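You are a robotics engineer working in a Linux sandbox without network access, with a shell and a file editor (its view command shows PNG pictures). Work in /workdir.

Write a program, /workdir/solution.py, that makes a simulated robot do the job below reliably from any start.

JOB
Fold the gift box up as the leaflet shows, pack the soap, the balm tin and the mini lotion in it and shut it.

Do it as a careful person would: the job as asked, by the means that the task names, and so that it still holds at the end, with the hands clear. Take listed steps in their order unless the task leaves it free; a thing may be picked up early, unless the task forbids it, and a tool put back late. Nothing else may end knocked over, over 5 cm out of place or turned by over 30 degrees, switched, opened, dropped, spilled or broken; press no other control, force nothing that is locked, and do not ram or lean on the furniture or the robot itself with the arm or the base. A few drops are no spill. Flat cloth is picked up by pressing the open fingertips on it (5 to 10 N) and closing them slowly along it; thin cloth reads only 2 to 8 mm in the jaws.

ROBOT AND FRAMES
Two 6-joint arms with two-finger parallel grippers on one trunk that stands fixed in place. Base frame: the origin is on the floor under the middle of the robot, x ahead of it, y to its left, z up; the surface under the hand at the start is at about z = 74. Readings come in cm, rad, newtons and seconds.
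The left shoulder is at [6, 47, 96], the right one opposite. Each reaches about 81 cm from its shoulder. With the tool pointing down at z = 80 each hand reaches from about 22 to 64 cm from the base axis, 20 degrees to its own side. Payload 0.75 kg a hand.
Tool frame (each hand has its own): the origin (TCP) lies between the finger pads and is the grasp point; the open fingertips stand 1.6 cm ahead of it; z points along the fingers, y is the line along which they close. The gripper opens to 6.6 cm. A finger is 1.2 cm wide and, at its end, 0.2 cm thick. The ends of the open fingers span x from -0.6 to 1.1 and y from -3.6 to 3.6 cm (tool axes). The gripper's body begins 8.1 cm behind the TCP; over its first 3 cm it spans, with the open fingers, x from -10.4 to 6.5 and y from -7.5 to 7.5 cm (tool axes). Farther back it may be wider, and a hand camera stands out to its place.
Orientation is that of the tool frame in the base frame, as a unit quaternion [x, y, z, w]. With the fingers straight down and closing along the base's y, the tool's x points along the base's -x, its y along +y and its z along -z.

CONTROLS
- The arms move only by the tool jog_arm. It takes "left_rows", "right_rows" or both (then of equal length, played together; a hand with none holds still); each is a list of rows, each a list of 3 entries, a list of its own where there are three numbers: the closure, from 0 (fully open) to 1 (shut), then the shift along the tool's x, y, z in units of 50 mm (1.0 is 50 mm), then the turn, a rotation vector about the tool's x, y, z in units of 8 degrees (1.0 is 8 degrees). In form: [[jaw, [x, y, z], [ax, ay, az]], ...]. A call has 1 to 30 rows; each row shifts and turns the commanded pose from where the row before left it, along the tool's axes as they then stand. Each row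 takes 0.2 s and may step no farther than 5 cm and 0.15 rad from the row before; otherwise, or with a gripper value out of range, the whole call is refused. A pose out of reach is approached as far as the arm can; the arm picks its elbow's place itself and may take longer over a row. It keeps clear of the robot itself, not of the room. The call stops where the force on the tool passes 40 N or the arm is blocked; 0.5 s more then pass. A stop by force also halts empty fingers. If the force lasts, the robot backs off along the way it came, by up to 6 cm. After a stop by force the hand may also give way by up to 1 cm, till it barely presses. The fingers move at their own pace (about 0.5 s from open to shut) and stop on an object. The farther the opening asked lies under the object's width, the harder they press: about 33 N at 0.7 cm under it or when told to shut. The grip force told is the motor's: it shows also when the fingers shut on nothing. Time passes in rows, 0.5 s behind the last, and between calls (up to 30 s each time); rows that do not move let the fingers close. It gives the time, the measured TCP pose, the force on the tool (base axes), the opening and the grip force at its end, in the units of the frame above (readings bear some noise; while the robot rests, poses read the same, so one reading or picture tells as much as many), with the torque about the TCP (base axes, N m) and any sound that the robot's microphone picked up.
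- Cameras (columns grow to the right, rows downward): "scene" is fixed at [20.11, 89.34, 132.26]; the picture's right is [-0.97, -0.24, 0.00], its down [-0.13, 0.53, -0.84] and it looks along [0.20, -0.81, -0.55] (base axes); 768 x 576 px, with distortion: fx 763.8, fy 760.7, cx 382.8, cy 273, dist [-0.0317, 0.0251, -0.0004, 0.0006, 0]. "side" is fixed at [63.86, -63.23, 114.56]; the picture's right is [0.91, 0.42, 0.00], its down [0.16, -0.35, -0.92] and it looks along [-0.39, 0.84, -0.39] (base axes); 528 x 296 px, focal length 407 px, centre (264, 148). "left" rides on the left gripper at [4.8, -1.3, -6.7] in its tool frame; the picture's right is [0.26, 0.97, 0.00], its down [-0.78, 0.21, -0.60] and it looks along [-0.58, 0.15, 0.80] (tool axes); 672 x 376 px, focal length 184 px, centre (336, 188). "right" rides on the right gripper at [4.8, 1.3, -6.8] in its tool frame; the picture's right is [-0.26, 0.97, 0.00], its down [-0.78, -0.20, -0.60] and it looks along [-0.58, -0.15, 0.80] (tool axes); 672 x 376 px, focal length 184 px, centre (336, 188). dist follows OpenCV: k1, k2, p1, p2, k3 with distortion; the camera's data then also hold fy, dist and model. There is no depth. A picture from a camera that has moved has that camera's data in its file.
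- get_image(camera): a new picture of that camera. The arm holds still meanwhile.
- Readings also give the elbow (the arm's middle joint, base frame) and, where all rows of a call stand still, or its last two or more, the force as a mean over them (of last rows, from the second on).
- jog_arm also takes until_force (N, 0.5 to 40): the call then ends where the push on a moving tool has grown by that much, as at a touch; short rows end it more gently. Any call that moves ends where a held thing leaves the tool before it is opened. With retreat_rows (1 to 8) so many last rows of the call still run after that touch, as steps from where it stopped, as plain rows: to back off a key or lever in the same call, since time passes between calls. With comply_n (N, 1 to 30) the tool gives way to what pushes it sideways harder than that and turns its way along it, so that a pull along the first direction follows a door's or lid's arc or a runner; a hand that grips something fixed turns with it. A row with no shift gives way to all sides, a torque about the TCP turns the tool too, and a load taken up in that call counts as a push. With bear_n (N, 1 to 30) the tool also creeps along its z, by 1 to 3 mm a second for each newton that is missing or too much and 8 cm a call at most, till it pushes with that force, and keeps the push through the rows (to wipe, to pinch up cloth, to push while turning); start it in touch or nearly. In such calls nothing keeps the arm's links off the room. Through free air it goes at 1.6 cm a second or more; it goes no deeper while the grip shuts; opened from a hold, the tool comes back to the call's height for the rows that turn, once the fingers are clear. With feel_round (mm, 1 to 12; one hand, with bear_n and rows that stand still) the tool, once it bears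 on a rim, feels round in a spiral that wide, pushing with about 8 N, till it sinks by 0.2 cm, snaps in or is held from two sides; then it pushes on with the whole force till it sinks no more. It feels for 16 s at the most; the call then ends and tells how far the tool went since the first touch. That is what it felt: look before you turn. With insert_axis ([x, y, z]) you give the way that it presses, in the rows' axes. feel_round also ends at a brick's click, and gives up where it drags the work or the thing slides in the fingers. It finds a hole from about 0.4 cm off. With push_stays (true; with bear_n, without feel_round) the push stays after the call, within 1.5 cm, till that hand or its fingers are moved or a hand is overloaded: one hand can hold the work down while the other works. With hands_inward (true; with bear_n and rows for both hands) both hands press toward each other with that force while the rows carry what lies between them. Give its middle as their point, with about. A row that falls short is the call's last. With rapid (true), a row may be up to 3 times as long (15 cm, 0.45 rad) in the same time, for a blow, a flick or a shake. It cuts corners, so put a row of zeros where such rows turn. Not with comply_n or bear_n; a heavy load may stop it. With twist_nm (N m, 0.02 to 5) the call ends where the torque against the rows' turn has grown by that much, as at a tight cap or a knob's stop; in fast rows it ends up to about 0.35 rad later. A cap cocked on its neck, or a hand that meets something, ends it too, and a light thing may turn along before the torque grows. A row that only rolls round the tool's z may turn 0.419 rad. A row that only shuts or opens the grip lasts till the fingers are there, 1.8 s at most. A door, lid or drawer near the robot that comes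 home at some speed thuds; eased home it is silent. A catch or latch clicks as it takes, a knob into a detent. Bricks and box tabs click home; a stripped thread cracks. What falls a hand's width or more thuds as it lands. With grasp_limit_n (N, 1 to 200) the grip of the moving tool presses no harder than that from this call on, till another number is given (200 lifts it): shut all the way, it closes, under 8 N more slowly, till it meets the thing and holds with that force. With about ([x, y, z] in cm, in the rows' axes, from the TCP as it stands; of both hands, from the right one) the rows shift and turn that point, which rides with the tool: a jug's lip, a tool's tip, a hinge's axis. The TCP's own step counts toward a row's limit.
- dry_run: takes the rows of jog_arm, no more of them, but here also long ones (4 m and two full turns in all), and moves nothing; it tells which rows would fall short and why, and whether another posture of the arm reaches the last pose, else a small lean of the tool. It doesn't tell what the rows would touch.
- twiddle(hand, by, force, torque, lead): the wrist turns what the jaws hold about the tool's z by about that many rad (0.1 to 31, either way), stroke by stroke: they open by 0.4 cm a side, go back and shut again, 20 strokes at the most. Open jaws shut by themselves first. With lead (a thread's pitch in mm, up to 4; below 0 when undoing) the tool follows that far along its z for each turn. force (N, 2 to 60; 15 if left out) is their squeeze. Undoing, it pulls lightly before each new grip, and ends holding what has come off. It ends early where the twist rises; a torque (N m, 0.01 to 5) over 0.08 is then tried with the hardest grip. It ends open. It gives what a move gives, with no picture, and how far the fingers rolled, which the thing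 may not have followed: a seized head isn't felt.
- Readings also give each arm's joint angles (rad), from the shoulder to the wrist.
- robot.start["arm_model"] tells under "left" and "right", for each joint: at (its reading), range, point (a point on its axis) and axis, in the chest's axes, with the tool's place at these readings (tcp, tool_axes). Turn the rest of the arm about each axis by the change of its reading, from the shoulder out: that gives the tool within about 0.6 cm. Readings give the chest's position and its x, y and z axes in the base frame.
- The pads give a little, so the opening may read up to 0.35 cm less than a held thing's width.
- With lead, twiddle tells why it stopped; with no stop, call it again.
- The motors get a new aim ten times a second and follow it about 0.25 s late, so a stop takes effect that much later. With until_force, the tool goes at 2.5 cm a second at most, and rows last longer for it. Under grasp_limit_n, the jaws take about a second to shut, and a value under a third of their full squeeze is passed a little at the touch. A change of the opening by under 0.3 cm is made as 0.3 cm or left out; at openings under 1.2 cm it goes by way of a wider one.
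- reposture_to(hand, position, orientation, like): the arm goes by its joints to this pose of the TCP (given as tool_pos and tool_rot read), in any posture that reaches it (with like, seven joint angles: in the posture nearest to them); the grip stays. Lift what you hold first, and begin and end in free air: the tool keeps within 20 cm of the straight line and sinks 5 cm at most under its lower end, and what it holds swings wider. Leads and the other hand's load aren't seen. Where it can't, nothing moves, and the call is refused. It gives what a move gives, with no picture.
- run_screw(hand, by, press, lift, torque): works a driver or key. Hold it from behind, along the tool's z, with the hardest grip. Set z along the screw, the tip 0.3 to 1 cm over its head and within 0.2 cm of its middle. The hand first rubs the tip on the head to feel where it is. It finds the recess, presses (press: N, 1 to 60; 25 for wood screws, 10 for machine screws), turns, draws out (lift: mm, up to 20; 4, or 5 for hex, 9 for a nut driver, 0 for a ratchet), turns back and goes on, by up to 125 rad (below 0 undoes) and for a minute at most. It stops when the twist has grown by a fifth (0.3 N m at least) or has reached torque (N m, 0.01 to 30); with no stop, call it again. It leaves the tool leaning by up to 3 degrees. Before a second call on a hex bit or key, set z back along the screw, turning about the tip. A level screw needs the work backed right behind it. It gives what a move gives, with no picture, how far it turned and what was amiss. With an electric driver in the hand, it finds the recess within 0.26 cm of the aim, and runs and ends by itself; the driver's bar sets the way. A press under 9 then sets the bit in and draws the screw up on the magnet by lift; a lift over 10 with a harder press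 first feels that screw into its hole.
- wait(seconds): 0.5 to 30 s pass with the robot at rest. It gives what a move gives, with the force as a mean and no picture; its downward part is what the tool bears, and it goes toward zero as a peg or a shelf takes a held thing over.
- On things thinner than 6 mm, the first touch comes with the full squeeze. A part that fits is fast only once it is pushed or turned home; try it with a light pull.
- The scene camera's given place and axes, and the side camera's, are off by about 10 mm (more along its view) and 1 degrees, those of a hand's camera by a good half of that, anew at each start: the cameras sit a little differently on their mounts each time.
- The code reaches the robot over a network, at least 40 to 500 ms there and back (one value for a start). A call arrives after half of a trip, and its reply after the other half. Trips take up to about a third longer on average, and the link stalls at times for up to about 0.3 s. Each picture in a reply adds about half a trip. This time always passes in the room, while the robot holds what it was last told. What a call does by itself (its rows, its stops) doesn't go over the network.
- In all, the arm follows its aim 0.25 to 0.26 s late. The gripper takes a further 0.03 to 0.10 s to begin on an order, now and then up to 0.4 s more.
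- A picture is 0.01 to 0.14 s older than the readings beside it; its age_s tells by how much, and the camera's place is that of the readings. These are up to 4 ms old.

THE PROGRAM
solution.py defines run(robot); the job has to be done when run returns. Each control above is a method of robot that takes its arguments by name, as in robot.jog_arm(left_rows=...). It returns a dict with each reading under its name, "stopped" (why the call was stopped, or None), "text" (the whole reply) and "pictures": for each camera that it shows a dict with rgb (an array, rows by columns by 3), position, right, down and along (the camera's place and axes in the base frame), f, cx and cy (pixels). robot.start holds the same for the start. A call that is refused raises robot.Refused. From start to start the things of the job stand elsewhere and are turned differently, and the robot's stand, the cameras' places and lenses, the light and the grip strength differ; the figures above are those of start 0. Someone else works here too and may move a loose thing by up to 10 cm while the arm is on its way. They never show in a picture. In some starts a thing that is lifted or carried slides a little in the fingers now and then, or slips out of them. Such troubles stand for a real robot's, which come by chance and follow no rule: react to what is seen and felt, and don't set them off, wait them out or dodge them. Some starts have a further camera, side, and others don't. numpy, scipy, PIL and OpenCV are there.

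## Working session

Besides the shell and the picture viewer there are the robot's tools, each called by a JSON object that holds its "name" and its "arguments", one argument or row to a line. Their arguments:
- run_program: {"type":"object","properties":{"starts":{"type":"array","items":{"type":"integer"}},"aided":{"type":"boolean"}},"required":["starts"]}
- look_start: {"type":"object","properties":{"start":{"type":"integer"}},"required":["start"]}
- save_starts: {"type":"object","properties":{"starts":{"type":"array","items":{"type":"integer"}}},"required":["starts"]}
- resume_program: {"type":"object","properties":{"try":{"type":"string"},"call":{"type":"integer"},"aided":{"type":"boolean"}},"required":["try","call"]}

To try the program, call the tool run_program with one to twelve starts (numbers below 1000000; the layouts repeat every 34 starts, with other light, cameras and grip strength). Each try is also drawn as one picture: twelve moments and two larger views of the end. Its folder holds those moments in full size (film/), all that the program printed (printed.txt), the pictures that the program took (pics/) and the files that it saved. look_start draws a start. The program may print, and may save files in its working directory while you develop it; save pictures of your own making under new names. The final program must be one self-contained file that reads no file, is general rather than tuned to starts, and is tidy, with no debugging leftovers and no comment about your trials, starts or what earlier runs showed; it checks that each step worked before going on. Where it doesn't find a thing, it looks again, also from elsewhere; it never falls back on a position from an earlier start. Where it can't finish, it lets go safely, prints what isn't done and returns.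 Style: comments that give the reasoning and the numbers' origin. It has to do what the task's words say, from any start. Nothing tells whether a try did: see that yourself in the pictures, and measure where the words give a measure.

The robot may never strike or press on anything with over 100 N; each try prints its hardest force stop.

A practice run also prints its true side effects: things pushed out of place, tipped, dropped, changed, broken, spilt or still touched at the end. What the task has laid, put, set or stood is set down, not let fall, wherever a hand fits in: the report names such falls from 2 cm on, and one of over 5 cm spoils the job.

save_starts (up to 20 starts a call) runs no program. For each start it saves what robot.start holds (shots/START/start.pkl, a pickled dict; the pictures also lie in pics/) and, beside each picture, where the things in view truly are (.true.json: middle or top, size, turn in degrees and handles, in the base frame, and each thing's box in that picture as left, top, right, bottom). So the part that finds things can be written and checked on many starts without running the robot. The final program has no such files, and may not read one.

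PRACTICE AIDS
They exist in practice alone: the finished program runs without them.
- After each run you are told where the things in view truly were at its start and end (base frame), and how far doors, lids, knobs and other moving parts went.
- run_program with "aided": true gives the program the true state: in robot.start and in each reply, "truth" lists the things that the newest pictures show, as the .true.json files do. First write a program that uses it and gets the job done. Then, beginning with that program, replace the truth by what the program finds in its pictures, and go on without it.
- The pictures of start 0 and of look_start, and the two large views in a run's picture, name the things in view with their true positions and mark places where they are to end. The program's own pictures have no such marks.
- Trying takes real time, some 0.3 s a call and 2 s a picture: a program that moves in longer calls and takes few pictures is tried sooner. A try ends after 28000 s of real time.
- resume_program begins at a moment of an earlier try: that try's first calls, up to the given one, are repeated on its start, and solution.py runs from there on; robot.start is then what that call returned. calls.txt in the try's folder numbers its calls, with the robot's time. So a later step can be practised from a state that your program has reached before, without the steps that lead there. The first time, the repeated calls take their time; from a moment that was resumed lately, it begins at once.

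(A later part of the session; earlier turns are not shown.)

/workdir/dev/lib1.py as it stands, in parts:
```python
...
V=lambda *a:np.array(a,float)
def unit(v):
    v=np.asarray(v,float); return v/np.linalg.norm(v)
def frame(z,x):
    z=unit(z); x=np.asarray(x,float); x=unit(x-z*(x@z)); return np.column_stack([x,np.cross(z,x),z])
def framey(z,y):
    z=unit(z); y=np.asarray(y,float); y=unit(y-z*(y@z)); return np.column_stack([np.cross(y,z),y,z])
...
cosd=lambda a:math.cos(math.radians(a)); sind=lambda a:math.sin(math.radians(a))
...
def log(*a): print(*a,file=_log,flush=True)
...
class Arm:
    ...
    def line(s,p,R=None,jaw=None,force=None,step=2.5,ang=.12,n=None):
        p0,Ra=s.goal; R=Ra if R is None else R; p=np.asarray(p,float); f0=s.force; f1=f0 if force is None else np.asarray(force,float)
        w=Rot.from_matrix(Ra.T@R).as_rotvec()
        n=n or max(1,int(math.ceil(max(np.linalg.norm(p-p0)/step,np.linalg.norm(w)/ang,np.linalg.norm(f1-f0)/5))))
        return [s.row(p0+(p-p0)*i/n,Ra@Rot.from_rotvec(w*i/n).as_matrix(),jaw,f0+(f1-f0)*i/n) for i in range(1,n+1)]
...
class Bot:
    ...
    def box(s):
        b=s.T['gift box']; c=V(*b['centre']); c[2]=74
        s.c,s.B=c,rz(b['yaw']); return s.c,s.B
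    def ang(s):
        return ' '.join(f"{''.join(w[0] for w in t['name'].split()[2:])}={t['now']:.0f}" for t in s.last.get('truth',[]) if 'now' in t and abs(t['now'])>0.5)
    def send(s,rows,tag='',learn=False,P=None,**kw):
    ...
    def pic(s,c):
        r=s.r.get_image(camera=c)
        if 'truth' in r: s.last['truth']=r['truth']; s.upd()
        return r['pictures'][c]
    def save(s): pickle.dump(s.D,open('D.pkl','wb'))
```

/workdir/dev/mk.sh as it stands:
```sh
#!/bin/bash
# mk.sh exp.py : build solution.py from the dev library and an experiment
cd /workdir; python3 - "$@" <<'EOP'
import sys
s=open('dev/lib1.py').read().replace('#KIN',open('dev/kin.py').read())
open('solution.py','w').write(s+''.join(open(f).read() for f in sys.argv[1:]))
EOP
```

```bash
cd /workdir; tail -n +7 $(dev/L)/log.txt
```

```text
table l 13.5 [14.79  1.   -0.12] e [ 0.19 -0.   -0.12] F [-1.  1.  4.] w 6.58 | [0.  0.  0.1] -13.0   
 l 14.9 [13.54  1.19 -0.12] e [ 0.09  0.19 -0.12] F [ 6. -0.  0.] w 6.6 | [0.  0.  0.1] -13.0   
 l 15.7 [13.25  1.13 -0.11] e [-0.2   0.13 -0.11] F [11.  1. -3.] w 6.6 | [0.  0.  0.1] -13.0   
a48 l 17.5 [11.17  0.47  3.1 ] e [-0.69 -0.53 -0.47] F [ 4. -2. -2.] w 6.6 | [-0.   0.1  0.1] -13.0  rs=3 
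free l 19.4 [14.88  0.69 -0.03] e [-0.05 -0.31  0.52] F [-5.  1.  1.] w 6.6 | [-0.   0.1  0.1] -13.0  rs=3 
to40 l 21.4 [12.    1.32  2.51] e [1.06 0.32 0.58] F [10. -3. -3.] w 6.6 | [-0.3  0.1  0.1] -12.0  rs=35 
free l 22.9 [13.6   0.91  0.3 ] e [-0.05 -0.09  0.3 ] F [-5.  2.  1.] w 6.6 | [-0.3  0.1  0.1] -11.0  rs=14 
to70 l 25.5 [10.13  0.82  3.2 ] e [ 0.45 -0.18  0.38] F [ 8. -3. -3.] w 6.6 | [-0.3  0.1  0.1] -11.0  rs=64 
free l 27.9 [13.67  0.64  0.3 ] e [ 0.02 -0.36  0.3 ] F [-5.  1.  1.] w 6.6 | [-0.3  0.1  0.1] -11.0  rs=29 
to90 l 31.0 [8.92 0.79 3.15] e [ 0.27 -0.21  0.15] F [ 6. -1. -4.] w 6.6 | [-0.3  0.1  0.1] -11.0  rs=78 
free l 33.6 [13.65  0.75  0.3 ] e [ 0.   -0.25  0.3 ] F [-5.  2.  1.] w 6.6 | [-0.3  0.1  0.1] -11.0  rs=38 
to110 l 37.0 [8.24 0.8  3.25] e [ 0.62 -0.2   0.43] F [ 9. -4. -2.] w 6.6 | [-0.3  0.1  0.1] -11.0  rs=89 
free l 40.0 [13.73  0.71  0.31] e [ 0.08 -0.29  0.31] F [-6.  2.  2.] w 6.6 | [-0.3  0.1  0.1] -11.0  rs=44 
to130 l 43.8 [7.52 0.68 3.32] e [ 0.8  -0.32  1.02] F [ 7. -4. -0.] w 6.6 | [-0.3  0.1  0.1] -11.0  rs=101 
free l 47.1 [13.62  0.71  0.33] e [-0.03 -0.29  0.33] F [-4.  2.  0.] w 6.6 | [-0.3  0.1  0.1] -11.0  rs=51 
to150 l 51.3 [7.14 0.81 2.84] e [ 1.09 -0.19  1.34] F [ 2. -0.  6.] w 6.6 | [-0.3  0.1  0.1] -11.0  rs=110 
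free l 55.1 [13.6   0.73  0.32] e [-0.05 -0.27  0.32] F [-5.  2.  0.] w 6.6 | [-0.3  0.1  0.1] -11.0  rs=58 
to170 l 59.7 [6.69 0.9  1.6 ] e [ 0.99 -0.1   1.08] F [1. 1. 8.] w 6.6 | [-0.3  0.1  0.1] -11.0  rs=134 
free l 63.9 [13.57  0.76  0.32] e [-0.08 -0.24  0.32] F [-5.  1.  1.] w 6.6 | [-0.3  0.1  0.1] -11.0  rs=68 
wait l 84.5 [10.48  0.84  2.55] e [-0.1  -0.22  0.29] F [-5.  1.  1.] w 6.6 | [-0.3  0.1  0.1] -11.0  rs=68 
```

```bash
cd /workdir
cat > dev/prim.py <<'EOF'
class Job(Bot):
    def W(s,*q): return s.c+s.B@V(*q)
    def ori(s,lx,ly,xdir=None,ydir=None):
        z=-unit(V(math.tan(math.radians(lx)),math.tan(math.radians(ly)),1))
        return s.B@(frame(z,xdir) if xdir is not None else framey(z,ydir))
    def low(s,R,side=None,w=6.6):
        """tool point: tip of the finger on that side (box dir), its lowest corner"""
        x=.25+.6*np.clip(-R[2,0]*5,-1,1)
        return V(x,0 if side is None else np.sign(R[:,1]@(s.B@side))*w/2,1.6)
    def path(s,h,R,P,pts,tag='',step=2.5,learn=False,**kw):
        A=s.A[h]; rows=[]
        for q in pts:
            o=q[3] if len(q)>3 else {}
            R=o.get('R',R); P=o.get('P',P)
            rows+=A.line(s.W(*q[:3])-R@P,R,o.get('jaw'),s.B@V(*o.get('F',(0,0,0))),o.get('step',step),n=o.get('n'))
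        s.send({h:rows},tag,learn,P,**kw)
    def at(s,h,P=V(.25,0,1.6)):
        p,R=s.A[h].goal; return (p+R@P-s.c)@s.B
    def up(s,h,z=9,**k):
        A=s.A[h]; P=V(.25,0,1.6); q=s.at(h); s.path(h,A.goal[1],P,[(q[0],q[1],max(z,q[2]))],tag=None,**k)
    def goto(s,h,R,P,q,jaw,z=9,tag=None):
        s.up(h,z); s.box()
        s.path(h,R,P,[(q[0],q[1],max(z,q[2]),dict(jaw=jaw)),(q[0],q[1],q[2]+1.5)],learn=True,tag=None)
        s.path(h,R,P,[q],learn=True,tag=tag)
    def hold(s,h,x,y,lean=42,z=.27,F=16,lx=0):
        d=1 if h=='left' else -1
        R=s.ori(lx,d*lean,xdir=V(0,d,0)); P=s.low(R)
        s.goto(h,R,P,(x,y,z+.8),1); s.path(h,R,P,[(x,y,z,dict(F=(0,0,-F)))],tag='hold')
    def park(s,h):
        d=1 if h=='left' else -1; s.up(h,12)
        s.send({h:s.A[h].line(V(30,d*32,98),frame([0,0,-1],[-1,0,0]),force=(0,0,0))},None,True)
    def flap(s,h,R,o,u,L,top=176,tag=''):
        """fold the flat flap with hinge point o, outward direction u, length L"""
        P=s.low(R,u); o=V(*o,0); u=np.asarray(u,float); Z=V(0,0,1)
        def pt(r,z,fu=0,fz=0,**k): return (*(o+u*r+Z*z),dict(F=u*fu+Z*fz,**k))
        s.goto(h,R,P,pt(L+1.1,.8)[:3],0)
        s.path(h,R,P,[pt(L+1.1,0,0,-6)],tag='table')
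        s.path(h,R,P,[pt(L,0,-4,-5,step=.4),pt(L,0,-7,-3)],tag='push')
        s.path(h,R,P,[pt(L,.4,-7),pt(L,.8,-7)],tag='nudge')
        s.path(h,R,P,[pt(L,.4,-5),pt(L+.8,.3,0,step=.3),pt(L+.8,0,0,-5)],tag='free')
        s.path(h,R,P,[pt(L-.1,0,-3,-4,step=.4),pt(L-.1,0,-5,-2)]+[pt(L*cosd(a)-.2,L*sind(a)-min(a/45,1),-4*max(0,1-a/40)) for a in range(10,71,10)],tag='scoop')
        r=L-1
        s.path(h,R,P,[pt(r*cosd(a)+.14*sind(a),.14+r*sind(a)-.14*cosd(a)) for a in range(80,top,12)]+[pt(-r,.55,0,-6)],tag='over')
        s.path(h,R,P,[pt((r+.3)*cosd(a),.3+(r+.3)*sind(a)) for a in range(170,60,-20)]+[pt(2,L+1)],tag='rest')
    def side(s,sg):
        R=s.ori(8*sg,30,xdir=V(0,1,0))
        s.flap('left',R,(sg*8.65,1),(sg,0,0),4.8)
    def ear(s,sg,e):
        h='left' if e>0 else 'right'; R=s.ori(0,e*30,xdir=V(0,e,0)); P=s.low(R,V(-sg,0,0))
        r=3.6; z=1.6; hx,hy=8.65,6.57
        def pt(a,r,**k): return (sg*(hx-r*sind(a)),e*(hy+r*cosd(a)),z,k)
        s.goto(h,R,P,pt(-20,r)[:3],0)
        s.path(h,R,P,[pt(a,r) for a in range(0,91,15)],tag='ear90')
        s.path(h,R,P,[pt(a,r) for a in (105,120)],tag='ear120')
        rows=[]
        for a in (135,150,165,180):
            x=r*sind(a)+.3; w=min(6.6,x+.5+(180-a)/30)
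            rows.append((sg*(hx-x),e*(hy+r*cosd(a)),z,dict(jaw=1-w/6.6 if a<180 else 1,P=s.low(R,V(-sg,0,0),w),n=2)))
        s.path(h,R,P,rows,tag='pinch'); s.pic('scene')
        s.path(h,R,P,[(sg*(hx-3.6),e*(hy-1.5),z,dict(jaw=0,n=3)),(sg*(hx-4.5),e*(hy+1),z+1),(sg*(hx-4.5),e*(hy+2),7)],tag='rest')
EOF
cat > dev/e9.py <<'EOF'
def run(robot):
    b=Job(robot); b.box()
    b.path('left',frame([0,0,-1],[-1,0,0]),V(0,0,0),[(5,15,20)],learn=True)
    b.hold('right',0,-3)
    b.side(1); b.side(-1); b.pic('scene')
    b.ear(1,1); b.ear(-1,1); b.park('right'); b.hold('left',0,3,lean=35)
    b.ear(1,-1); b.ear(-1,-1); b.park('right'); b.park('left'); b.pic('scene'); log(b.ang())
    b.save()
EOF
dev/mk.sh dev/prim.py dev/e9.py
```

```text
(no output)
```

{"name": "run_program", "arguments": {
  "starts": [33],
  "aided": true
}}

```text
start 33: the program crashed; ended at 96 s after 59 calls; force stops 0; side effects: gift is still touched; picture: runs/012_start33/film.png
truly, at the start (base frame, cm): gift box middle [36.6, 10.9, 74.1], turned -13.0 degrees; soap middle [41.5, -20.7, 75.9], turned 107.0 degrees; gift box inside top [36.7, 11.1, 74.3], turned -13.0 degrees; balm tin middle [50.0, -18.1, 75.8], turned 91.0 degrees; mini lotion middle [58.8, -17.5, 75.9], turned -174.0 degrees; gift box front wall middle [34.5, 1.8, 74.1], turned to -0.0 degrees (shut 90.0, open 0.0); gift box left side middle [25.9, 13.5, 74.1], turned to 0.0 degrees (shut 90.0, open 0.0); gift box wall top middle [33.8, -0.8, 74.1], turned to -0.0 degrees (shut 90.0, open 0.0); gift box back wall middle [38.8, 20.0, 74.1], turned to -0.0 degrees (shut 90.0, open 0.0); gift box left front ear middle [23.7, 4.2, 74.1], turned to -0.0 degrees (shut 90.0, open 0.0); gift box inner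 wall middle [33.2, -3.5, 74.1], turned to 0.0 degrees (shut 90.0, open 0.0); gift box left back ear middle [28.0, 22.5, 74.1], turned to 0.0 degrees (shut 90.0, open 0.0); gift box right side middle [47.4, 8.4, 74.1], turned to 0.0 degrees (shut 90.0, open 0.0); gift box right front ear middle [45.2, -0.9, 74.1], turned to -0.0 degrees (shut 90.0, open 0.0); gift box right back ear middle [49.5, 17.4, 74.1], turned to 0.0 degrees (shut 90.0, open 0.0); gift box lid middle [40.8, 28.5, 74.1], turned to -0.0 degrees (shut 90.0, open 0.0)
truly, at the end (base frame, cm): gift box middle [35.9, 10.4, 74.1], turned -12.0 degrees; soap middle [41.5, -20.7, 75.9], turned 107.0 degrees; gift box inside top [36.0, 10.5, 74.3], turned -12.0 degrees; balm tin middle [50.0, -18.1, 75.8], turned 91.0 degrees; mini lotion middle [58.8, -17.5, 75.9], turned -174.0 degrees; gift box back wall middle [37.8, 19.5, 74.1], turned to 0.1 degrees (shut 90.0, open 0.0); gift box right side middle [45.1, 8.5, 76.4], turned to 72.2 degrees (shut 90.0, open 0.0); gift box right back ear middle [47.0, 17.5, 76.4], turned to -1.1 degrees (shut 90.0, open 0.0); gift box left front ear middle [23.2, 3.3, 74.2], turned to 0.0 degrees (shut 90.0, open 0.0); gift box left side middle [25.1, 12.6, 74.2], turned to 0.1 degrees (shut 90.0, open 0.0); gift box left back ear middle [27.0, 21.7, 74.2], turned to 0.1 degrees (shut 90.0, open 0.0); gift box front wall middle [34.0, 1.2, 74.2], turned to 0.0 degrees (shut 90.0, open 0.0); gift box lid middle [39.6, 28.1, 74.2], turned to -0.1 degrees (shut 90.0, open 0.0); gift box wall top middle [33.5, -1.4, 74.2], turned to -0.0 degrees (shut 90.0, open 0.0); gift box right front ear middle [43.2, -0.8, 76.4], turned to -1.3 degrees (shut 90.0, open 0.0);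 gift box right lid wing middle [49.4, 26.4, 74.2], turned to 0.0 degrees (shut 90.0, open 0.0)
truly, parts that move: gift box front wall turns from 90 (shut) to 0 (open) degrees: -0 at the start, -0 to -0 on the way, 0 at the end; gift box left side turns from 90 (shut) to 0 (open) degrees: 0 at the start, 0 to 0.1 on the way, 0.1 at the end; gift box wall top turns from 90 (shut) to 0 (open) degrees: -0 at the start, -0 to -0 on the way, -0 at the end; gift box back wall turns from 90 (shut) to 0 (open) degrees: -0 at the start, -0 to 0.1 on the way, 0.1 at the end; gift box left front ear turns from 90 (shut) to 0 (open) degrees: -0 at the start, -0 to -0 on the way, 0 at the end; gift box inner wall turns from 90 (shut) to 0 (open) degrees: 0 at the start, 0 to 0 on the way, -0 at the end; gift box left back ear turns from 90 (shut) to 0 (open) degrees: 0 at the start, 0 to 0.1 on the way, 0.1 at the end; gift box right side turns from 90 (shut) to 0 (open) degrees: 0 at the start, 0 to 139 on the way, 72.2 at the end
Traceback (most recent call last):
  File "solution.py", line 176, in run
    b.ear(1,-1); b.ear(-1,-1); b.park('right'); b.park('left'); b.pic('scene'); log(b.ang())
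                 ~~~~~^^^^^^^
  File "solution.py", line 161, in ear
    s.goto(h,R,P,pt(-20,r)[:3],0)
    ~~~~~~^^^^^^^^^^^^^^^^^^^^^^^
  File "solution.py", line 133, in goto
    s.path(h,R,P,[q],learn=True,tag=tag)
    ~~~~~~^^^^^^^^^^^^^^^^^^^^^^^^^^^^^^
  File "solution.py", line 125, in path
    s.send({h:rows},tag,learn,P,**kw)
    ~~~~~~^^^^^^^^^^^^^^^^^^^^^^^^^^^
  File "solution.py", line 89, in send
    s.last=s.r.jog_arm(**{h+'_rows':r[i:i+30] for h,r in rows.items()},**kw)
           ~~~~~~~~~~~^^^^^^^^^^^^^^^^^^^^^^^^^^^^^^^^^^^^^^^^^^^^^^^^^^^^^^
Refused: row 1 steps farther than a row can; nothing moved
```

```bash
cd /workdir; cat $(dev/L)/log.txt
```

```text
 l 2.2 [ 4.93 15.06 19.81] e [-0.07  0.06 -0.19] F [ 0. -1.  1.] w 6.6 | [0.  0.  0.1] -13.0   
hold r 9.1 [ 0.17 -3.21  0.32] e [ 0.17 -0.21  0.05] F [ -1. -10.  22.] w 0.0 | [0.  0.  0.1] -13.0   
table l 16.1 [14.48  1.17 -0.1 ] e [-0.07  0.17 -0.1 ] F [-6.  2.  8.] w 6.55 | [0.1 0.1 0.1] -13.0   
push l 17.5 [13.23  1.36 -0.09] e [-0.22  0.36 -0.09] F [9. 1. 2.] w 6.6 | [0.1 0.1 0.1] -13.0   
nudge l 18.4 [13.16  1.43  0.39] e [-0.29  0.43 -0.41] F [10. -1. -3.] w 6.6 | [-0.   0.1  0.1] -13.0  rs=6 
free l 20.2 [13.86  1.03 -0.14] e [-0.39  0.03 -0.14] F [-6.  1.  8.] w 6.5 | [-0.   0.1  0.1] -13.0  rs=1 
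scoop l 23.0 [10.97  1.64  3.77] e [0.88 0.64 0.26] F [ 9. -2. -1.] w 6.6 | [-0.3  0.2  0.1] -12.0  rs=55 
over l 25.6 [6.21 1.15 1.78] e [1.36 0.15 1.23] F [ 2.  2. 17.] w 6.6 | [-0.3  0.2  0.1] -12.0  rs=139 rbe=-8 rfe=-8 
rest l 27.8 [10.55  0.92  5.66] e [-0.1  -0.08 -0.14] F [-1. -1. -2.] w 6.6 | [-0.3  0.2  0.1] -12.0  rs=72 rbe=-1 rfe=-1 
table l 33.0 [-14.47   0.84   1.01] e [ 0.08 -0.16  1.01] F [-0.  0.  2.] w 6.6 | [0.  0.  0.1] -12.0  rs=72 rfe=-1 rbe=-1 ["left hand out of reach, approached as far as the arm can: row 1 (row 1: the arm would meet the robot's body; short by 0.8 cm and 0.0 rad)"]
push l 34.4 [-12.37   1.24   1.38] e [1.08 0.24 1.38] F [0. 1. 1.] w 6.6 | [0.  0.  0.1] -12.0  rs=72 rfe=-1 rbe=-1 
nudge l 35.4 [-11.93   1.01   2.73] e [1.52 0.01 1.93] F [ 1. -1. -3.] w 6.6 | [0.  0.  0.1] -12.0  rs=72 rfe=-1 rbe=-1 
free l 36.9 [-14.18   1.01   1.  ] e [0.07 0.01 1.  ] F [2. 0. 1.] w 6.6 | [0.  0.  0.1] -12.0  rs=72 rfe=-1 rbe=-1 
scoop l 39.7 [-9.99  0.64  5.25] e [ 0.1  -0.36  1.74] F [-2.  1.  1.] w 6.6 | [0.  0.  0.1] -12.0  rs=72 rfe=-1 rbe=-1 
over l 42.3 [-4.83  1.29  1.66] e [0.02 0.29 1.11] F [-5.  8.  6.] w 6.6 | [0.  0.  0.1] -12.0  rs=72 rfe=-1 rbe=-1 
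rest l 44.5 [-10.68   0.77   7.27] e [-0.03 -0.23  1.47] F [ 3. -1. -2.] w 6.6 | [-0.   0.1  0.1] -12.0  rs=72 rfe=-1 rbe=-1 
ear90 l 51.4 [4.49 6.59 1.04] e [-0.56  0.02 -0.56] F [-2.  1.  0.] w 6.6 | [0.  0.  0.1] -12.0  rbe=-1 rs=56 rfe=-1 
ear120 l 52.4 [4.94 4.91 1.01] e [-0.59  0.14 -0.59] F [-3.  2.  1.] w 6.6 | [0.  0.  0.1] -12.0  rbe=-1 rs=56 rfe=-1 
pinch l 54.6 [7.97 3.71 1.02] e [-0.38  0.74 -0.58] F [-5.  5.  4.] w 0.19 | [0.  0.  0.1] -12.0  rs=88 rbe=-1 rfe=-1 
rest l 56.7 [3.52 8.71 6.34] e [-0.63  0.14 -0.66] F [ 0. -0. -2.] w 6.6 | [0.  0.  0.1] -12.0  rbe=-1 rs=72 rfe=-1 
ear90 l 63.5 [-5.3   6.77  1.24] e [-0.25  0.2  -0.36] F [-2.  2.  2.] w 6.6 | [0.  0.  0.1] -12.0  rs=72 rfe=-1 
ear120 l 64.6 [-5.8   4.95  1.27] e [-0.27  0.18 -0.33] F [-1.  0.  1.] w 6.6 | [0.  0.  0.1] -12.0  rs=72 rfe=-1 
pinch l 66.8 [-8.59  3.22  0.93] e [-0.24  0.25 -0.67] F [ 2. -1. -1.] w 0.0 | [0.  0.  0.1] -12.0  rs=72 rfe=-1 rbe=-1 
rest l 68.9 [-4.35  8.28  6.77] e [-0.2  -0.29 -0.23] F [ 0. -1. -2.] w 6.6 | [0.  0.  0.1] -12.0  rs=72 rfe=-1 
hold l 79.7 [-0.48  3.14  0.2 ] e [-0.48  0.14 -0.07] F [-5.  5. 22.] w 0.0 | [0.  0.  0.1] -12.0  rs=72 rbe=-1 rfe=-1 
ear90 r 87.5 [ 5.07 -6.5   1.96] e [0.02 0.07 0.36] F [-2. -3.  1.] w 6.6 | [0.1 0.  0.1] -12.0  rfe=-1 rs=69 rbe=-1 
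ear120 r 88.5 [ 5.61 -4.84  1.99] e [ 0.07 -0.07  0.39] F [-3. -5.  1.] w 6.6 | [0.1 0.  0.1] -12.0  rs=69 rfe=-1 rbe=-1 
pinch r 90.7 [ 9.01 -3.28  2.12] e [ 0.66 -0.31  0.52] F [ -3. -12.   4.] w 0.19 | [0.1 0.  0.1] -12.0  rs=93 rfe=-1 rbe=-1 
rest r 92.9 [ 3.95 -8.39  7.02] e [-0.2   0.18  0.02] F [ 1.  4. -2.] w 6.6 | [0.1 0.  0.1] -12.0  rfe=-1 rs=72 rbe=-1 
```

```bash
cd /workdir; ls; ls dev; cat dev/mk.sh; cat dev/kin.py; cat dev/lib1.py
```

```text
dev
pics
runs
shots
solution.py
start0
L
a4.py
a5.py
a6.py
e1.py
e2.py
e3.py
e4.py
e5.py
e6.py
e7.py
e8.py
e9.py
geom.py
geom2.py
kin.py
leaf.py
lib0.py
lib1.py
maps.py
mk.sh
prim.py
#!/bin/bash
# mk.sh exp.py : build solution.py from the dev library and an experiment
cd /workdir; python3 - "$@" <<'EOP'
import sys
s=open('dev/lib1.py').read().replace('#KIN',open('dev/kin.py').read())
open('solution.py','w').write(s+''.join(open(f).read() for f in sys.argv[1:]))
EOP
L1=math.hypot(30,6); A1=math.atan2(6,30); L2=30.0; L3=19.98
SH={'left':V(6,47,96),'right':V(6,-47,96)}
SG={'left':V(-1,1,1,-1,1,-1),'right':V(1,1,1,1,1,1)}
R0=np.array([[0,0,1],[0,1,0],[-1,0,0.]])
def Rx(a): c,s=math.cos(a),math.sin(a); return np.array([[1,0,0],[0,c,-s],[0,s,c]])
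def Ry(a): c,s=math.cos(a),math.sin(a); return np.array([[c,0,s],[0,1,0],[-s,0,c]])
def Rz(a): c,s=math.cos(a),math.sin(a); return np.array([[c,-s,0],[s,c,0],[0,0,1]])
def fk(h,q,jac=False):
    A=Rz(q[0]); el=SH[h]+A@V(L1*math.sin(q[1]+A1),0,L1*math.cos(q[1]+A1))
    F=A@Ry(q[1]+q[2]-math.pi/2); w=el+L2*F[:,0]; G=F@Rx(q[3]); H=G@Ry(q[4]); R=H@Rx(q[5])@R0; p=w+L3*R[:,2]
    if not jac: return p,R
    ax=[V(0,0,1),A[:,1],A[:,1],F[:,0],G[:,1],H[:,0]]; pt=[SH[h],SH[h],el,w,w,w]
    return p,R,np.array([np.r_[np.cross(a,p-o),a] for a,o in zip(ax,pt)]).T
def ik(h,p,R,like=None):
    w=p-L3*R[:,2]-SH[h]; r=math.hypot(w[0],w[1]); d=math.hypot(r,w[2])
    if d>L1+L2-1e-3: return None
    q0=math.atan2(w[1],w[0]); q1=math.atan2(r,w[2])-math.acos((L1*L1+d*d-L2*L2)/(2*L1*d))-A1
    q2=math.pi-math.acos((L1*L1+L2*L2-d*d)/(2*L1*L2))+A1
    M=(Rz(q0)@Ry(q1+q2-math.pi/2)).T@R@R0.T
    q4=math.acos(np.clip(M[0,0],-1,1)); q3=math.atan2(M[1,0],-M[2,0]); q5=math.atan2(M[0,1],M[0,2])
    q=V(q0,q1,q2,q3,q4,q5)
    if like is not None:
        wr=lambda a:(a+math.pi)%(2*math.pi)-math.pi
        alt=V(q0,q1,q2,wr(q3+math.pi),-q4,wr(q5+math.pi))
        if np.abs(alt-like).sum()<np.abs(q-like).sum(): q=alt
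    return q
def joints(h,rd): return V(*rd[h+'_joint angles'])[[0,1,3,4,5,6]]*SG[h]
import numpy as np, cv2, pickle, math
from scipy.spatial.transform import Rotation as Rot
np.set_printoptions(precision=2, suppress=True, linewidth=200)
V=lambda *a:np.array(a,float)
def unit(v):
    v=np.asarray(v,float); return v/np.linalg.norm(v)
def frame(z,x):
    z=unit(z); x=np.asarray(x,float); x=unit(x-z*(x@z)); return np.column_stack([x,np.cross(z,x),z])
def framey(z,y):
    z=unit(z); y=np.asarray(y,float); y=unit(y-z*(y@z)); return np.column_stack([np.cross(y,z),y,z])
def rz(deg): return Rot.from_euler('z',deg,degrees=True).as_matrix()
def rot(ax,deg): return Rot.from_rotvec(unit(ax)*math.radians(deg)).as_matrix()
cosd=lambda a:math.cos(math.radians(a)); sind=lambda a:math.sin(math.radians(a))
_log=open('log.txt','w')
def log(*a): print(*a,file=_log,flush=True)
def tilt_frame(lean,deg,xdir=None,ydir=None):
    lean=unit(lean); z=V(0,0,-1)*cosd(deg)-lean*sind(deg)
    return frame(z,xdir) if xdir is not None else framey(z,ydir)
#KIN
HALF=V(.0028,.013,.007,.0045,.003,.0055)
STIFF=V(88,250,220,50,80,15)
def sag(q): return V(0,-.023-.028*(math.sin(q[1]+A1)-.6),-.0065,0,-.003,0)
class Arm:
    def __init__(s,h,rd):
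        s.h=h; s.read(rd); s.goal=(s.p,s.R); s.qd=s.q.copy(); s.play=np.zeros(6); s.bias=np.zeros(6)
        s.qc=s.q+sag(s.q); s.jaw=max(0,min(1,1-s.w/6.6)); s.force=np.zeros(3)
    def read(s,rd):
        s.q=joints(s.h,rd); s.p=V(*rd[s.h+'_tool_pos']); s.R=Rot.from_quat(rd[s.h+'_tool_rot']).as_matrix(); s.w=rd[s.h+'_gripper_width']; s.F=V(*rd[s.h+'_contact_force'])
    def row(s,p,R,jaw=None,force=None):
        if jaw is not None: s.jaw=jaw
        if force is not None: s.force=np.asarray(force,float)
        q=ik(s.h,p,R,s.qd)
        if q is None: raise Exception(f'{s.h} cannot reach {p}')
        s.play=np.clip(s.play+(q-s.qd)/0.002,-1,1); s.qd=q; s.goal=(p,R)
        qc=q+sag(q)+s.bias+HALF*s.play
        if s.force.any():
            J=fk(s.h,q,True)[2]; qc=qc+J.T@np.r_[s.force/100,np.cross(R[:,2]*.016,s.force)]/STIFF
        p0,Ra=fk(s.h,s.qc); p1,Rb=fk(s.h,qc); s.qc=qc
        return [s.jaw,[float(v) for v in Ra.T@(p1-p0)/5],[float(v) for v in Rot.from_matrix(Ra.T@Rb).as_rotvec()/math.radians(8)]]
    def line(s,p,R=None,jaw=None,force=None,step=2.5,ang=.12,n=None):
        p0,Ra=s.goal; R=Ra if R is None else R; p=np.asarray(p,float); f0=s.force; f1=f0 if force is None else np.asarray(force,float)
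        w=Rot.from_matrix(Ra.T@R).as_rotvec()
        n=n or max(1,int(math.ceil(max(np.linalg.norm(p-p0)/step,np.linalg.norm(w)/ang,np.linalg.norm(f1-f0)/5))))
        return [s.row(p0+(p-p0)*i/n,Ra@Rot.from_rotvec(w*i/n).as_matrix(),jaw,f0+(f1-f0)*i/n) for i in range(1,n+1)]
    def learn(s):
        e=s.qd-s.q; s.bias+=e*np.where(np.abs(s.play)>.9,1,.5)
class Bot:
    def __init__(s,robot):
        s.r=robot; s.last=robot.start; s.A={h:Arm(h,s.last) for h in ('left','right')}
        s.T={}; s.upd(); s.D=[]
    def upd(s):
        for t in s.last.get('truth',[]) or []: s.T[t['name'].replace('gift box ','')]=t
    def box(s):
        b=s.T['gift box']; c=V(*b['centre']); c[2]=74
        s.c,s.B=c,rz(b['yaw']); return s.c,s.B
    def ang(s):
        return ' '.join(f"{''.join(w[0] for w in t['name'].split()[2:])}={t['now']:.0f}" for t in s.last.get('truth',[]) if 'now' in t and abs(t['now'])>0.5)
    def send(s,rows,tag='',learn=False,P=None,**kw):
        n=max(map(len,rows.values()))
        for h in rows: rows[h]=rows[h]+[[s.A[h].jaw,[0,0,0],[0,0,0]]]*(n-len(rows[h]))
        for i in range(0,n,30):
            s.last=s.r.jog_arm(**{h+'_rows':r[i:i+30] for h,r in rows.items()},**kw)
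            if s.last['stopped']: break
        s.upd()
        for h,a in s.A.items():
            a.read(s.last)
            if h in rows:
                s.D.append((h,a.qc.copy(),a.qd.copy(),a.play.copy(),a.force.copy(),{k:v for k,v in s.last.items() if k not in('truth','pictures','text')},tag))
                if tag is not None: s.show(h,tag,P)
                if learn: a.learn()
    def show(s,h,tag='',P=None):
        a=s.A[h]; p,R=a.goal; b=s.T['gift box']; P=V(0,0,0) if P is None else P
        snd=[l for l in s.last['text'].split('\n') if not l.startswith(('t:','left_','right_','chest','left joints','right joints','stops so'))]
        log(tag,h[0],s.last['t'],(a.p+a.R@P-s.c)@s.B,'e',(a.p+a.R@P-p-R@P)@s.B,'F',(a.F@s.B).round(0),'w',a.w,'|',((V(*b['centre'])-s.c)@s.B).round(1),b['yaw'],b['tilt'] or '',s.ang(),str(snd)[:150] if snd else '')
    def tip(s,h,q,R,P,tag='',learn=False,jaw=None,force=None,step=2.5,**kw):
        F=None if force is None else s.B@np.asarray(force,float)
        s.send({h:s.A[h].line(s.c+s.B@np.asarray(q,float)-R@P,R,jaw,F,step)},tag,learn,P,**kw)
    def pic(s,c):
        r=s.r.get_image(camera=c)
        if 'truth' in r: s.last['truth']=r['truth']; s.upd()
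        return r['pictures'][c]
    def save(s): pickle.dump(s.D,open('D.pkl','wb'))
```

```bash
cd /workdir; cat dev/prim.py; cat dev/e9.py; cat dev/geom.py
```

```text
class Job(Bot):
    def W(s,*q): return s.c+s.B@V(*q)
    def ori(s,lx,ly,xdir=None,ydir=None):
        z=-unit(V(math.tan(math.radians(lx)),math.tan(math.radians(ly)),1))
        return s.B@(frame(z,xdir) if xdir is not None else framey(z,ydir))
    def low(s,R,side=None,w=6.6):
        """tool point: tip of the finger on that side (box dir), its lowest corner"""
        x=.25+.6*np.clip(-R[2,0]*5,-1,1)
        return V(x,0 if side is None else np.sign(R[:,1]@(s.B@side))*w/2,1.6)
    def path(s,h,R,P,pts,tag='',step=2.5,learn=False,**kw):
        A=s.A[h]; rows=[]
        for q in pts:
            o=q[3] if len(q)>3 else {}
            R=o.get('R',R); P=o.get('P',P)
            rows+=A.line(s.W(*q[:3])-R@P,R,o.get('jaw'),s.B@V(*o.get('F',(0,0,0))),o.get('step',step),n=o.get('n'))
        s.send({h:rows},tag,learn,P,**kw)
    def at(s,h,P=V(.25,0,1.6)):
        p,R=s.A[h].goal; return (p+R@P-s.c)@s.B
    def up(s,h,z=9,**k):
        A=s.A[h]; P=V(.25,0,1.6); q=s.at(h); s.path(h,A.goal[1],P,[(q[0],q[1],max(z,q[2]))],tag=None,**k)
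    def goto(s,h,R,P,q,jaw,z=9,tag=None):
        s.up(h,z); s.box()
        s.path(h,R,P,[(q[0],q[1],max(z,q[2]),dict(jaw=jaw)),(q[0],q[1],q[2]+1.5)],learn=True,tag=None)
        s.path(h,R,P,[q],learn=True,tag=tag)
    def hold(s,h,x,y,lean=42,z=.27,F=16,lx=0):
        d=1 if h=='left' else -1
        R=s.ori(lx,d*lean,xdir=V(0,d,0)); P=s.low(R)
        s.goto(h,R,P,(x,y,z+.8),1); s.path(h,R,P,[(x,y,z,dict(F=(0,0,-F)))],tag='hold')
    def park(s,h):
        d=1 if h=='left' else -1; s.up(h,12)
        s.send({h:s.A[h].line(V(30,d*32,98),frame([0,0,-1],[-1,0,0]),force=(0,0,0))},None,True)
    def flap(s,h,R,o,u,L,top=176,tag=''):
        """fold the flat flap with hinge point o, outward direction u, length L"""
        P=s.low(R,u); o=V(*o,0); u=np.asarray(u,float); Z=V(0,0,1)
        def pt(r,z,fu=0,fz=0,**k): return (*(o+u*r+Z*z),dict(F=u*fu+Z*fz,**k))
        s.goto(h,R,P,pt(L+1.1,.8)[:3],0)
        s.path(h,R,P,[pt(L+1.1,0,0,-6)],tag='table')
        s.path(h,R,P,[pt(L,0,-4,-5,step=.4),pt(L,0,-7,-3)],tag='push')
        s.path(h,R,P,[pt(L,.4,-7),pt(L,.8,-7)],tag='nudge')
        s.path(h,R,P,[pt(L,.4,-5),pt(L+.8,.3,0,step=.3),pt(L+.8,0,0,-5)],tag='free')
        s.path(h,R,P,[pt(L-.1,0,-3,-4,step=.4),pt(L-.1,0,-5,-2)]+[pt(L*cosd(a)-.2,L*sind(a)-min(a/45,1),-4*max(0,1-a/40)) for a in range(10,71,10)],tag='scoop')
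        r=L-1
        s.path(h,R,P,[pt(r*cosd(a)+.14*sind(a),.14+r*sind(a)-.14*cosd(a)) for a in range(80,top,12)]+[pt(-r,.55,0,-6)],tag='over')
        s.path(h,R,P,[pt((r+.3)*cosd(a),.3+(r+.3)*sind(a)) for a in range(170,60,-20)]+[pt(2,L+1)],tag='rest')
    def side(s,sg):
        R=s.ori(8*sg,30,xdir=V(0,1,0))
        s.flap('left',R,(sg*8.65,1),(sg,0,0),4.8)
    def ear(s,sg,e):
        h='left' if e>0 else 'right'; R=s.ori(0,e*30,xdir=V(0,e,0)); P=s.low(R,V(-sg,0,0))
        r=3.6; z=1.6; hx,hy=8.65,6.57
        def pt(a,r,**k): return (sg*(hx-r*sind(a)),e*(hy+r*cosd(a)),z,k)
        s.goto(h,R,P,pt(-20,r)[:3],0)
        s.path(h,R,P,[pt(a,r) for a in range(0,91,15)],tag='ear90')
        s.path(h,R,P,[pt(a,r) for a in (105,120)],tag='ear120')
        rows=[]
        for a in (135,150,165,180):
            x=r*sind(a)+.3; w=min(6.6,x+.5+(180-a)/30)
            rows.append((sg*(hx-x),e*(hy+r*cosd(a)),z,dict(jaw=1-w/6.6 if a<180 else 1,P=s.low(R,V(-sg,0,0),w),n=2)))
        s.path(h,R,P,rows,tag='pinch'); s.pic('scene')
        s.path(h,R,P,[(sg*(hx-3.6),e*(hy-1.5),z,dict(jaw=0,n=3)),(sg*(hx-4.5),e*(hy+1),z+1),(sg*(hx-4.5),e*(hy+2),7)],tag='rest')
def run(robot):
    b=Job(robot); b.box()
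    b.path('left',frame([0,0,-1],[-1,0,0]),V(0,0,0),[(5,15,20)],learn=True)
    b.hold('right',0,-3)
    b.side(1); b.side(-1); b.pic('scene')
    b.ear(1,1); b.ear(-1,1); b.park('right'); b.hold('left',0,3,lean=35)
    b.ear(1,-1); b.ear(-1,-1); b.park('right'); b.park('left'); b.pic('scene'); log(b.ang())
    b.save()
import json,glob,pickle,numpy as np,cv2,collections
np.set_printoptions(precision=2,suppress=True)
def truth(s):
    T={}
    for f in glob.glob(f'shots/{s}/pics/*.true.json'):
        for t in json.load(open(f))['things']: T[t['name']]=t
    return T
def proj(c,P):
    d=P-c['position']; x=d@c['right']; y=d@c['down']; z=d@c['along']; x=x/z;y=y/z
    if 'dist' in c:
        k1,k2,p1,p2,k3=c['dist']; r=x*x+y*y; g=1+k1*r+k2*r*r+k3*r**3
        x,y=x*g+2*p1*x*y+p2*(r+2*x*x),y*g+p1*(r+2*y*y)+2*p2*x*y
    return np.stack([c['cx']+c['f']*x,c['cy']+c.get('fy',c['f'])*y],-1)
if __name__=='__main__':
  A=collections.defaultdict(list); ims={}
  for s in range(34):
    T=truth(s); b=T['gift box']; a=np.radians(b['yaw']); R=np.array([[np.cos(a),-np.sin(a),0],[np.sin(a),np.cos(a),0],[0,0,1]]); c=np.array(b['centre']); c[2]=74
    for n,t in T.items():
        if 'pivot' in t: A[n].append(np.r_[(np.array(t['pivot'])-c)@R,(np.array(t['centre'])-c)@R,np.array(t['axis'])@R,t['shut_open'], (np.array(t['handles'][0])-c)@R if 'handles' in t else []])
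        if n=='leaflet': print(s,'leaflet in box frame',(np.array(t['centre'])-c)@R,t['yaw']-b['yaw'])
    d=pickle.load(open(f'shots/{s}/start.pkl','rb')); cam=d['pictures']['scene']
    yy,xx=np.mgrid[32:-20:-0.04,-16:16:0.04]
    P=np.stack([xx,yy,0*xx+.25],-1)@R.T+c
    uv=proj(cam,P).astype(np.float32)
    ims[s]=cv2.remap(cam['rgb'][...,::-1].copy(),uv[...,0],uv[...,1],cv2.INTER_CUBIC)
  for n,v in A.items(): print(n,len(v),np.mean(v,0))
  red=lambda im:cv2.GaussianBlur(((im[...,2].astype(np.float32)-im[...,1])/(im.astype(np.float32).sum(2)+20)).clip(0,.25),(0,0),3)
  ref=red(ims[33]); Ws=[];out=[]
  for s in [33,0,3,7,9,11,15,19,21,22,26,27,28,30,24,13,4,17,31]:
    W=np.eye(3,dtype=np.float32)
    try: cc,W=cv2.findTransformECC(cv2.resize(ref,None,fx=.25,fy=.25),cv2.resize(red(ims[s]),None,fx=.25,fy=.25),W,cv2.MOTION_HOMOGRAPHY,(3,200,1e-6))
    except Exception as e: continue
    S=np.diag([4,4,1.]); W=S@W@np.linalg.inv(S)
    if cc>0.985: Ws.append(W/W[2,2]); out.append(cv2.warpPerspective(ims[s],W,(800,1300),flags=cv2.WARP_INVERSE_MAP+cv2.INTER_CUBIC))
  print(len(out)); m=np.mean(out,0).astype(np.uint8)
  m=cv2.warpPerspective(m,np.mean(Ws,0),(800,1300))
  m=np.clip(m*1.5,0,255).astype(np.uint8)
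  for x in range(-15,16): cv2.line(m,(int((x+16)*25),0),(int((x+16)*25),20 if x%5 else 1300),(255,255,0),1)
  for y in range(-19,32): cv2.line(m,(0,int((32-y)*25)),(20 if y%5 else 800,int((32-y)*25)),(255,255,0),1)
  cv2.imwrite('pics/blank.png',m)
```

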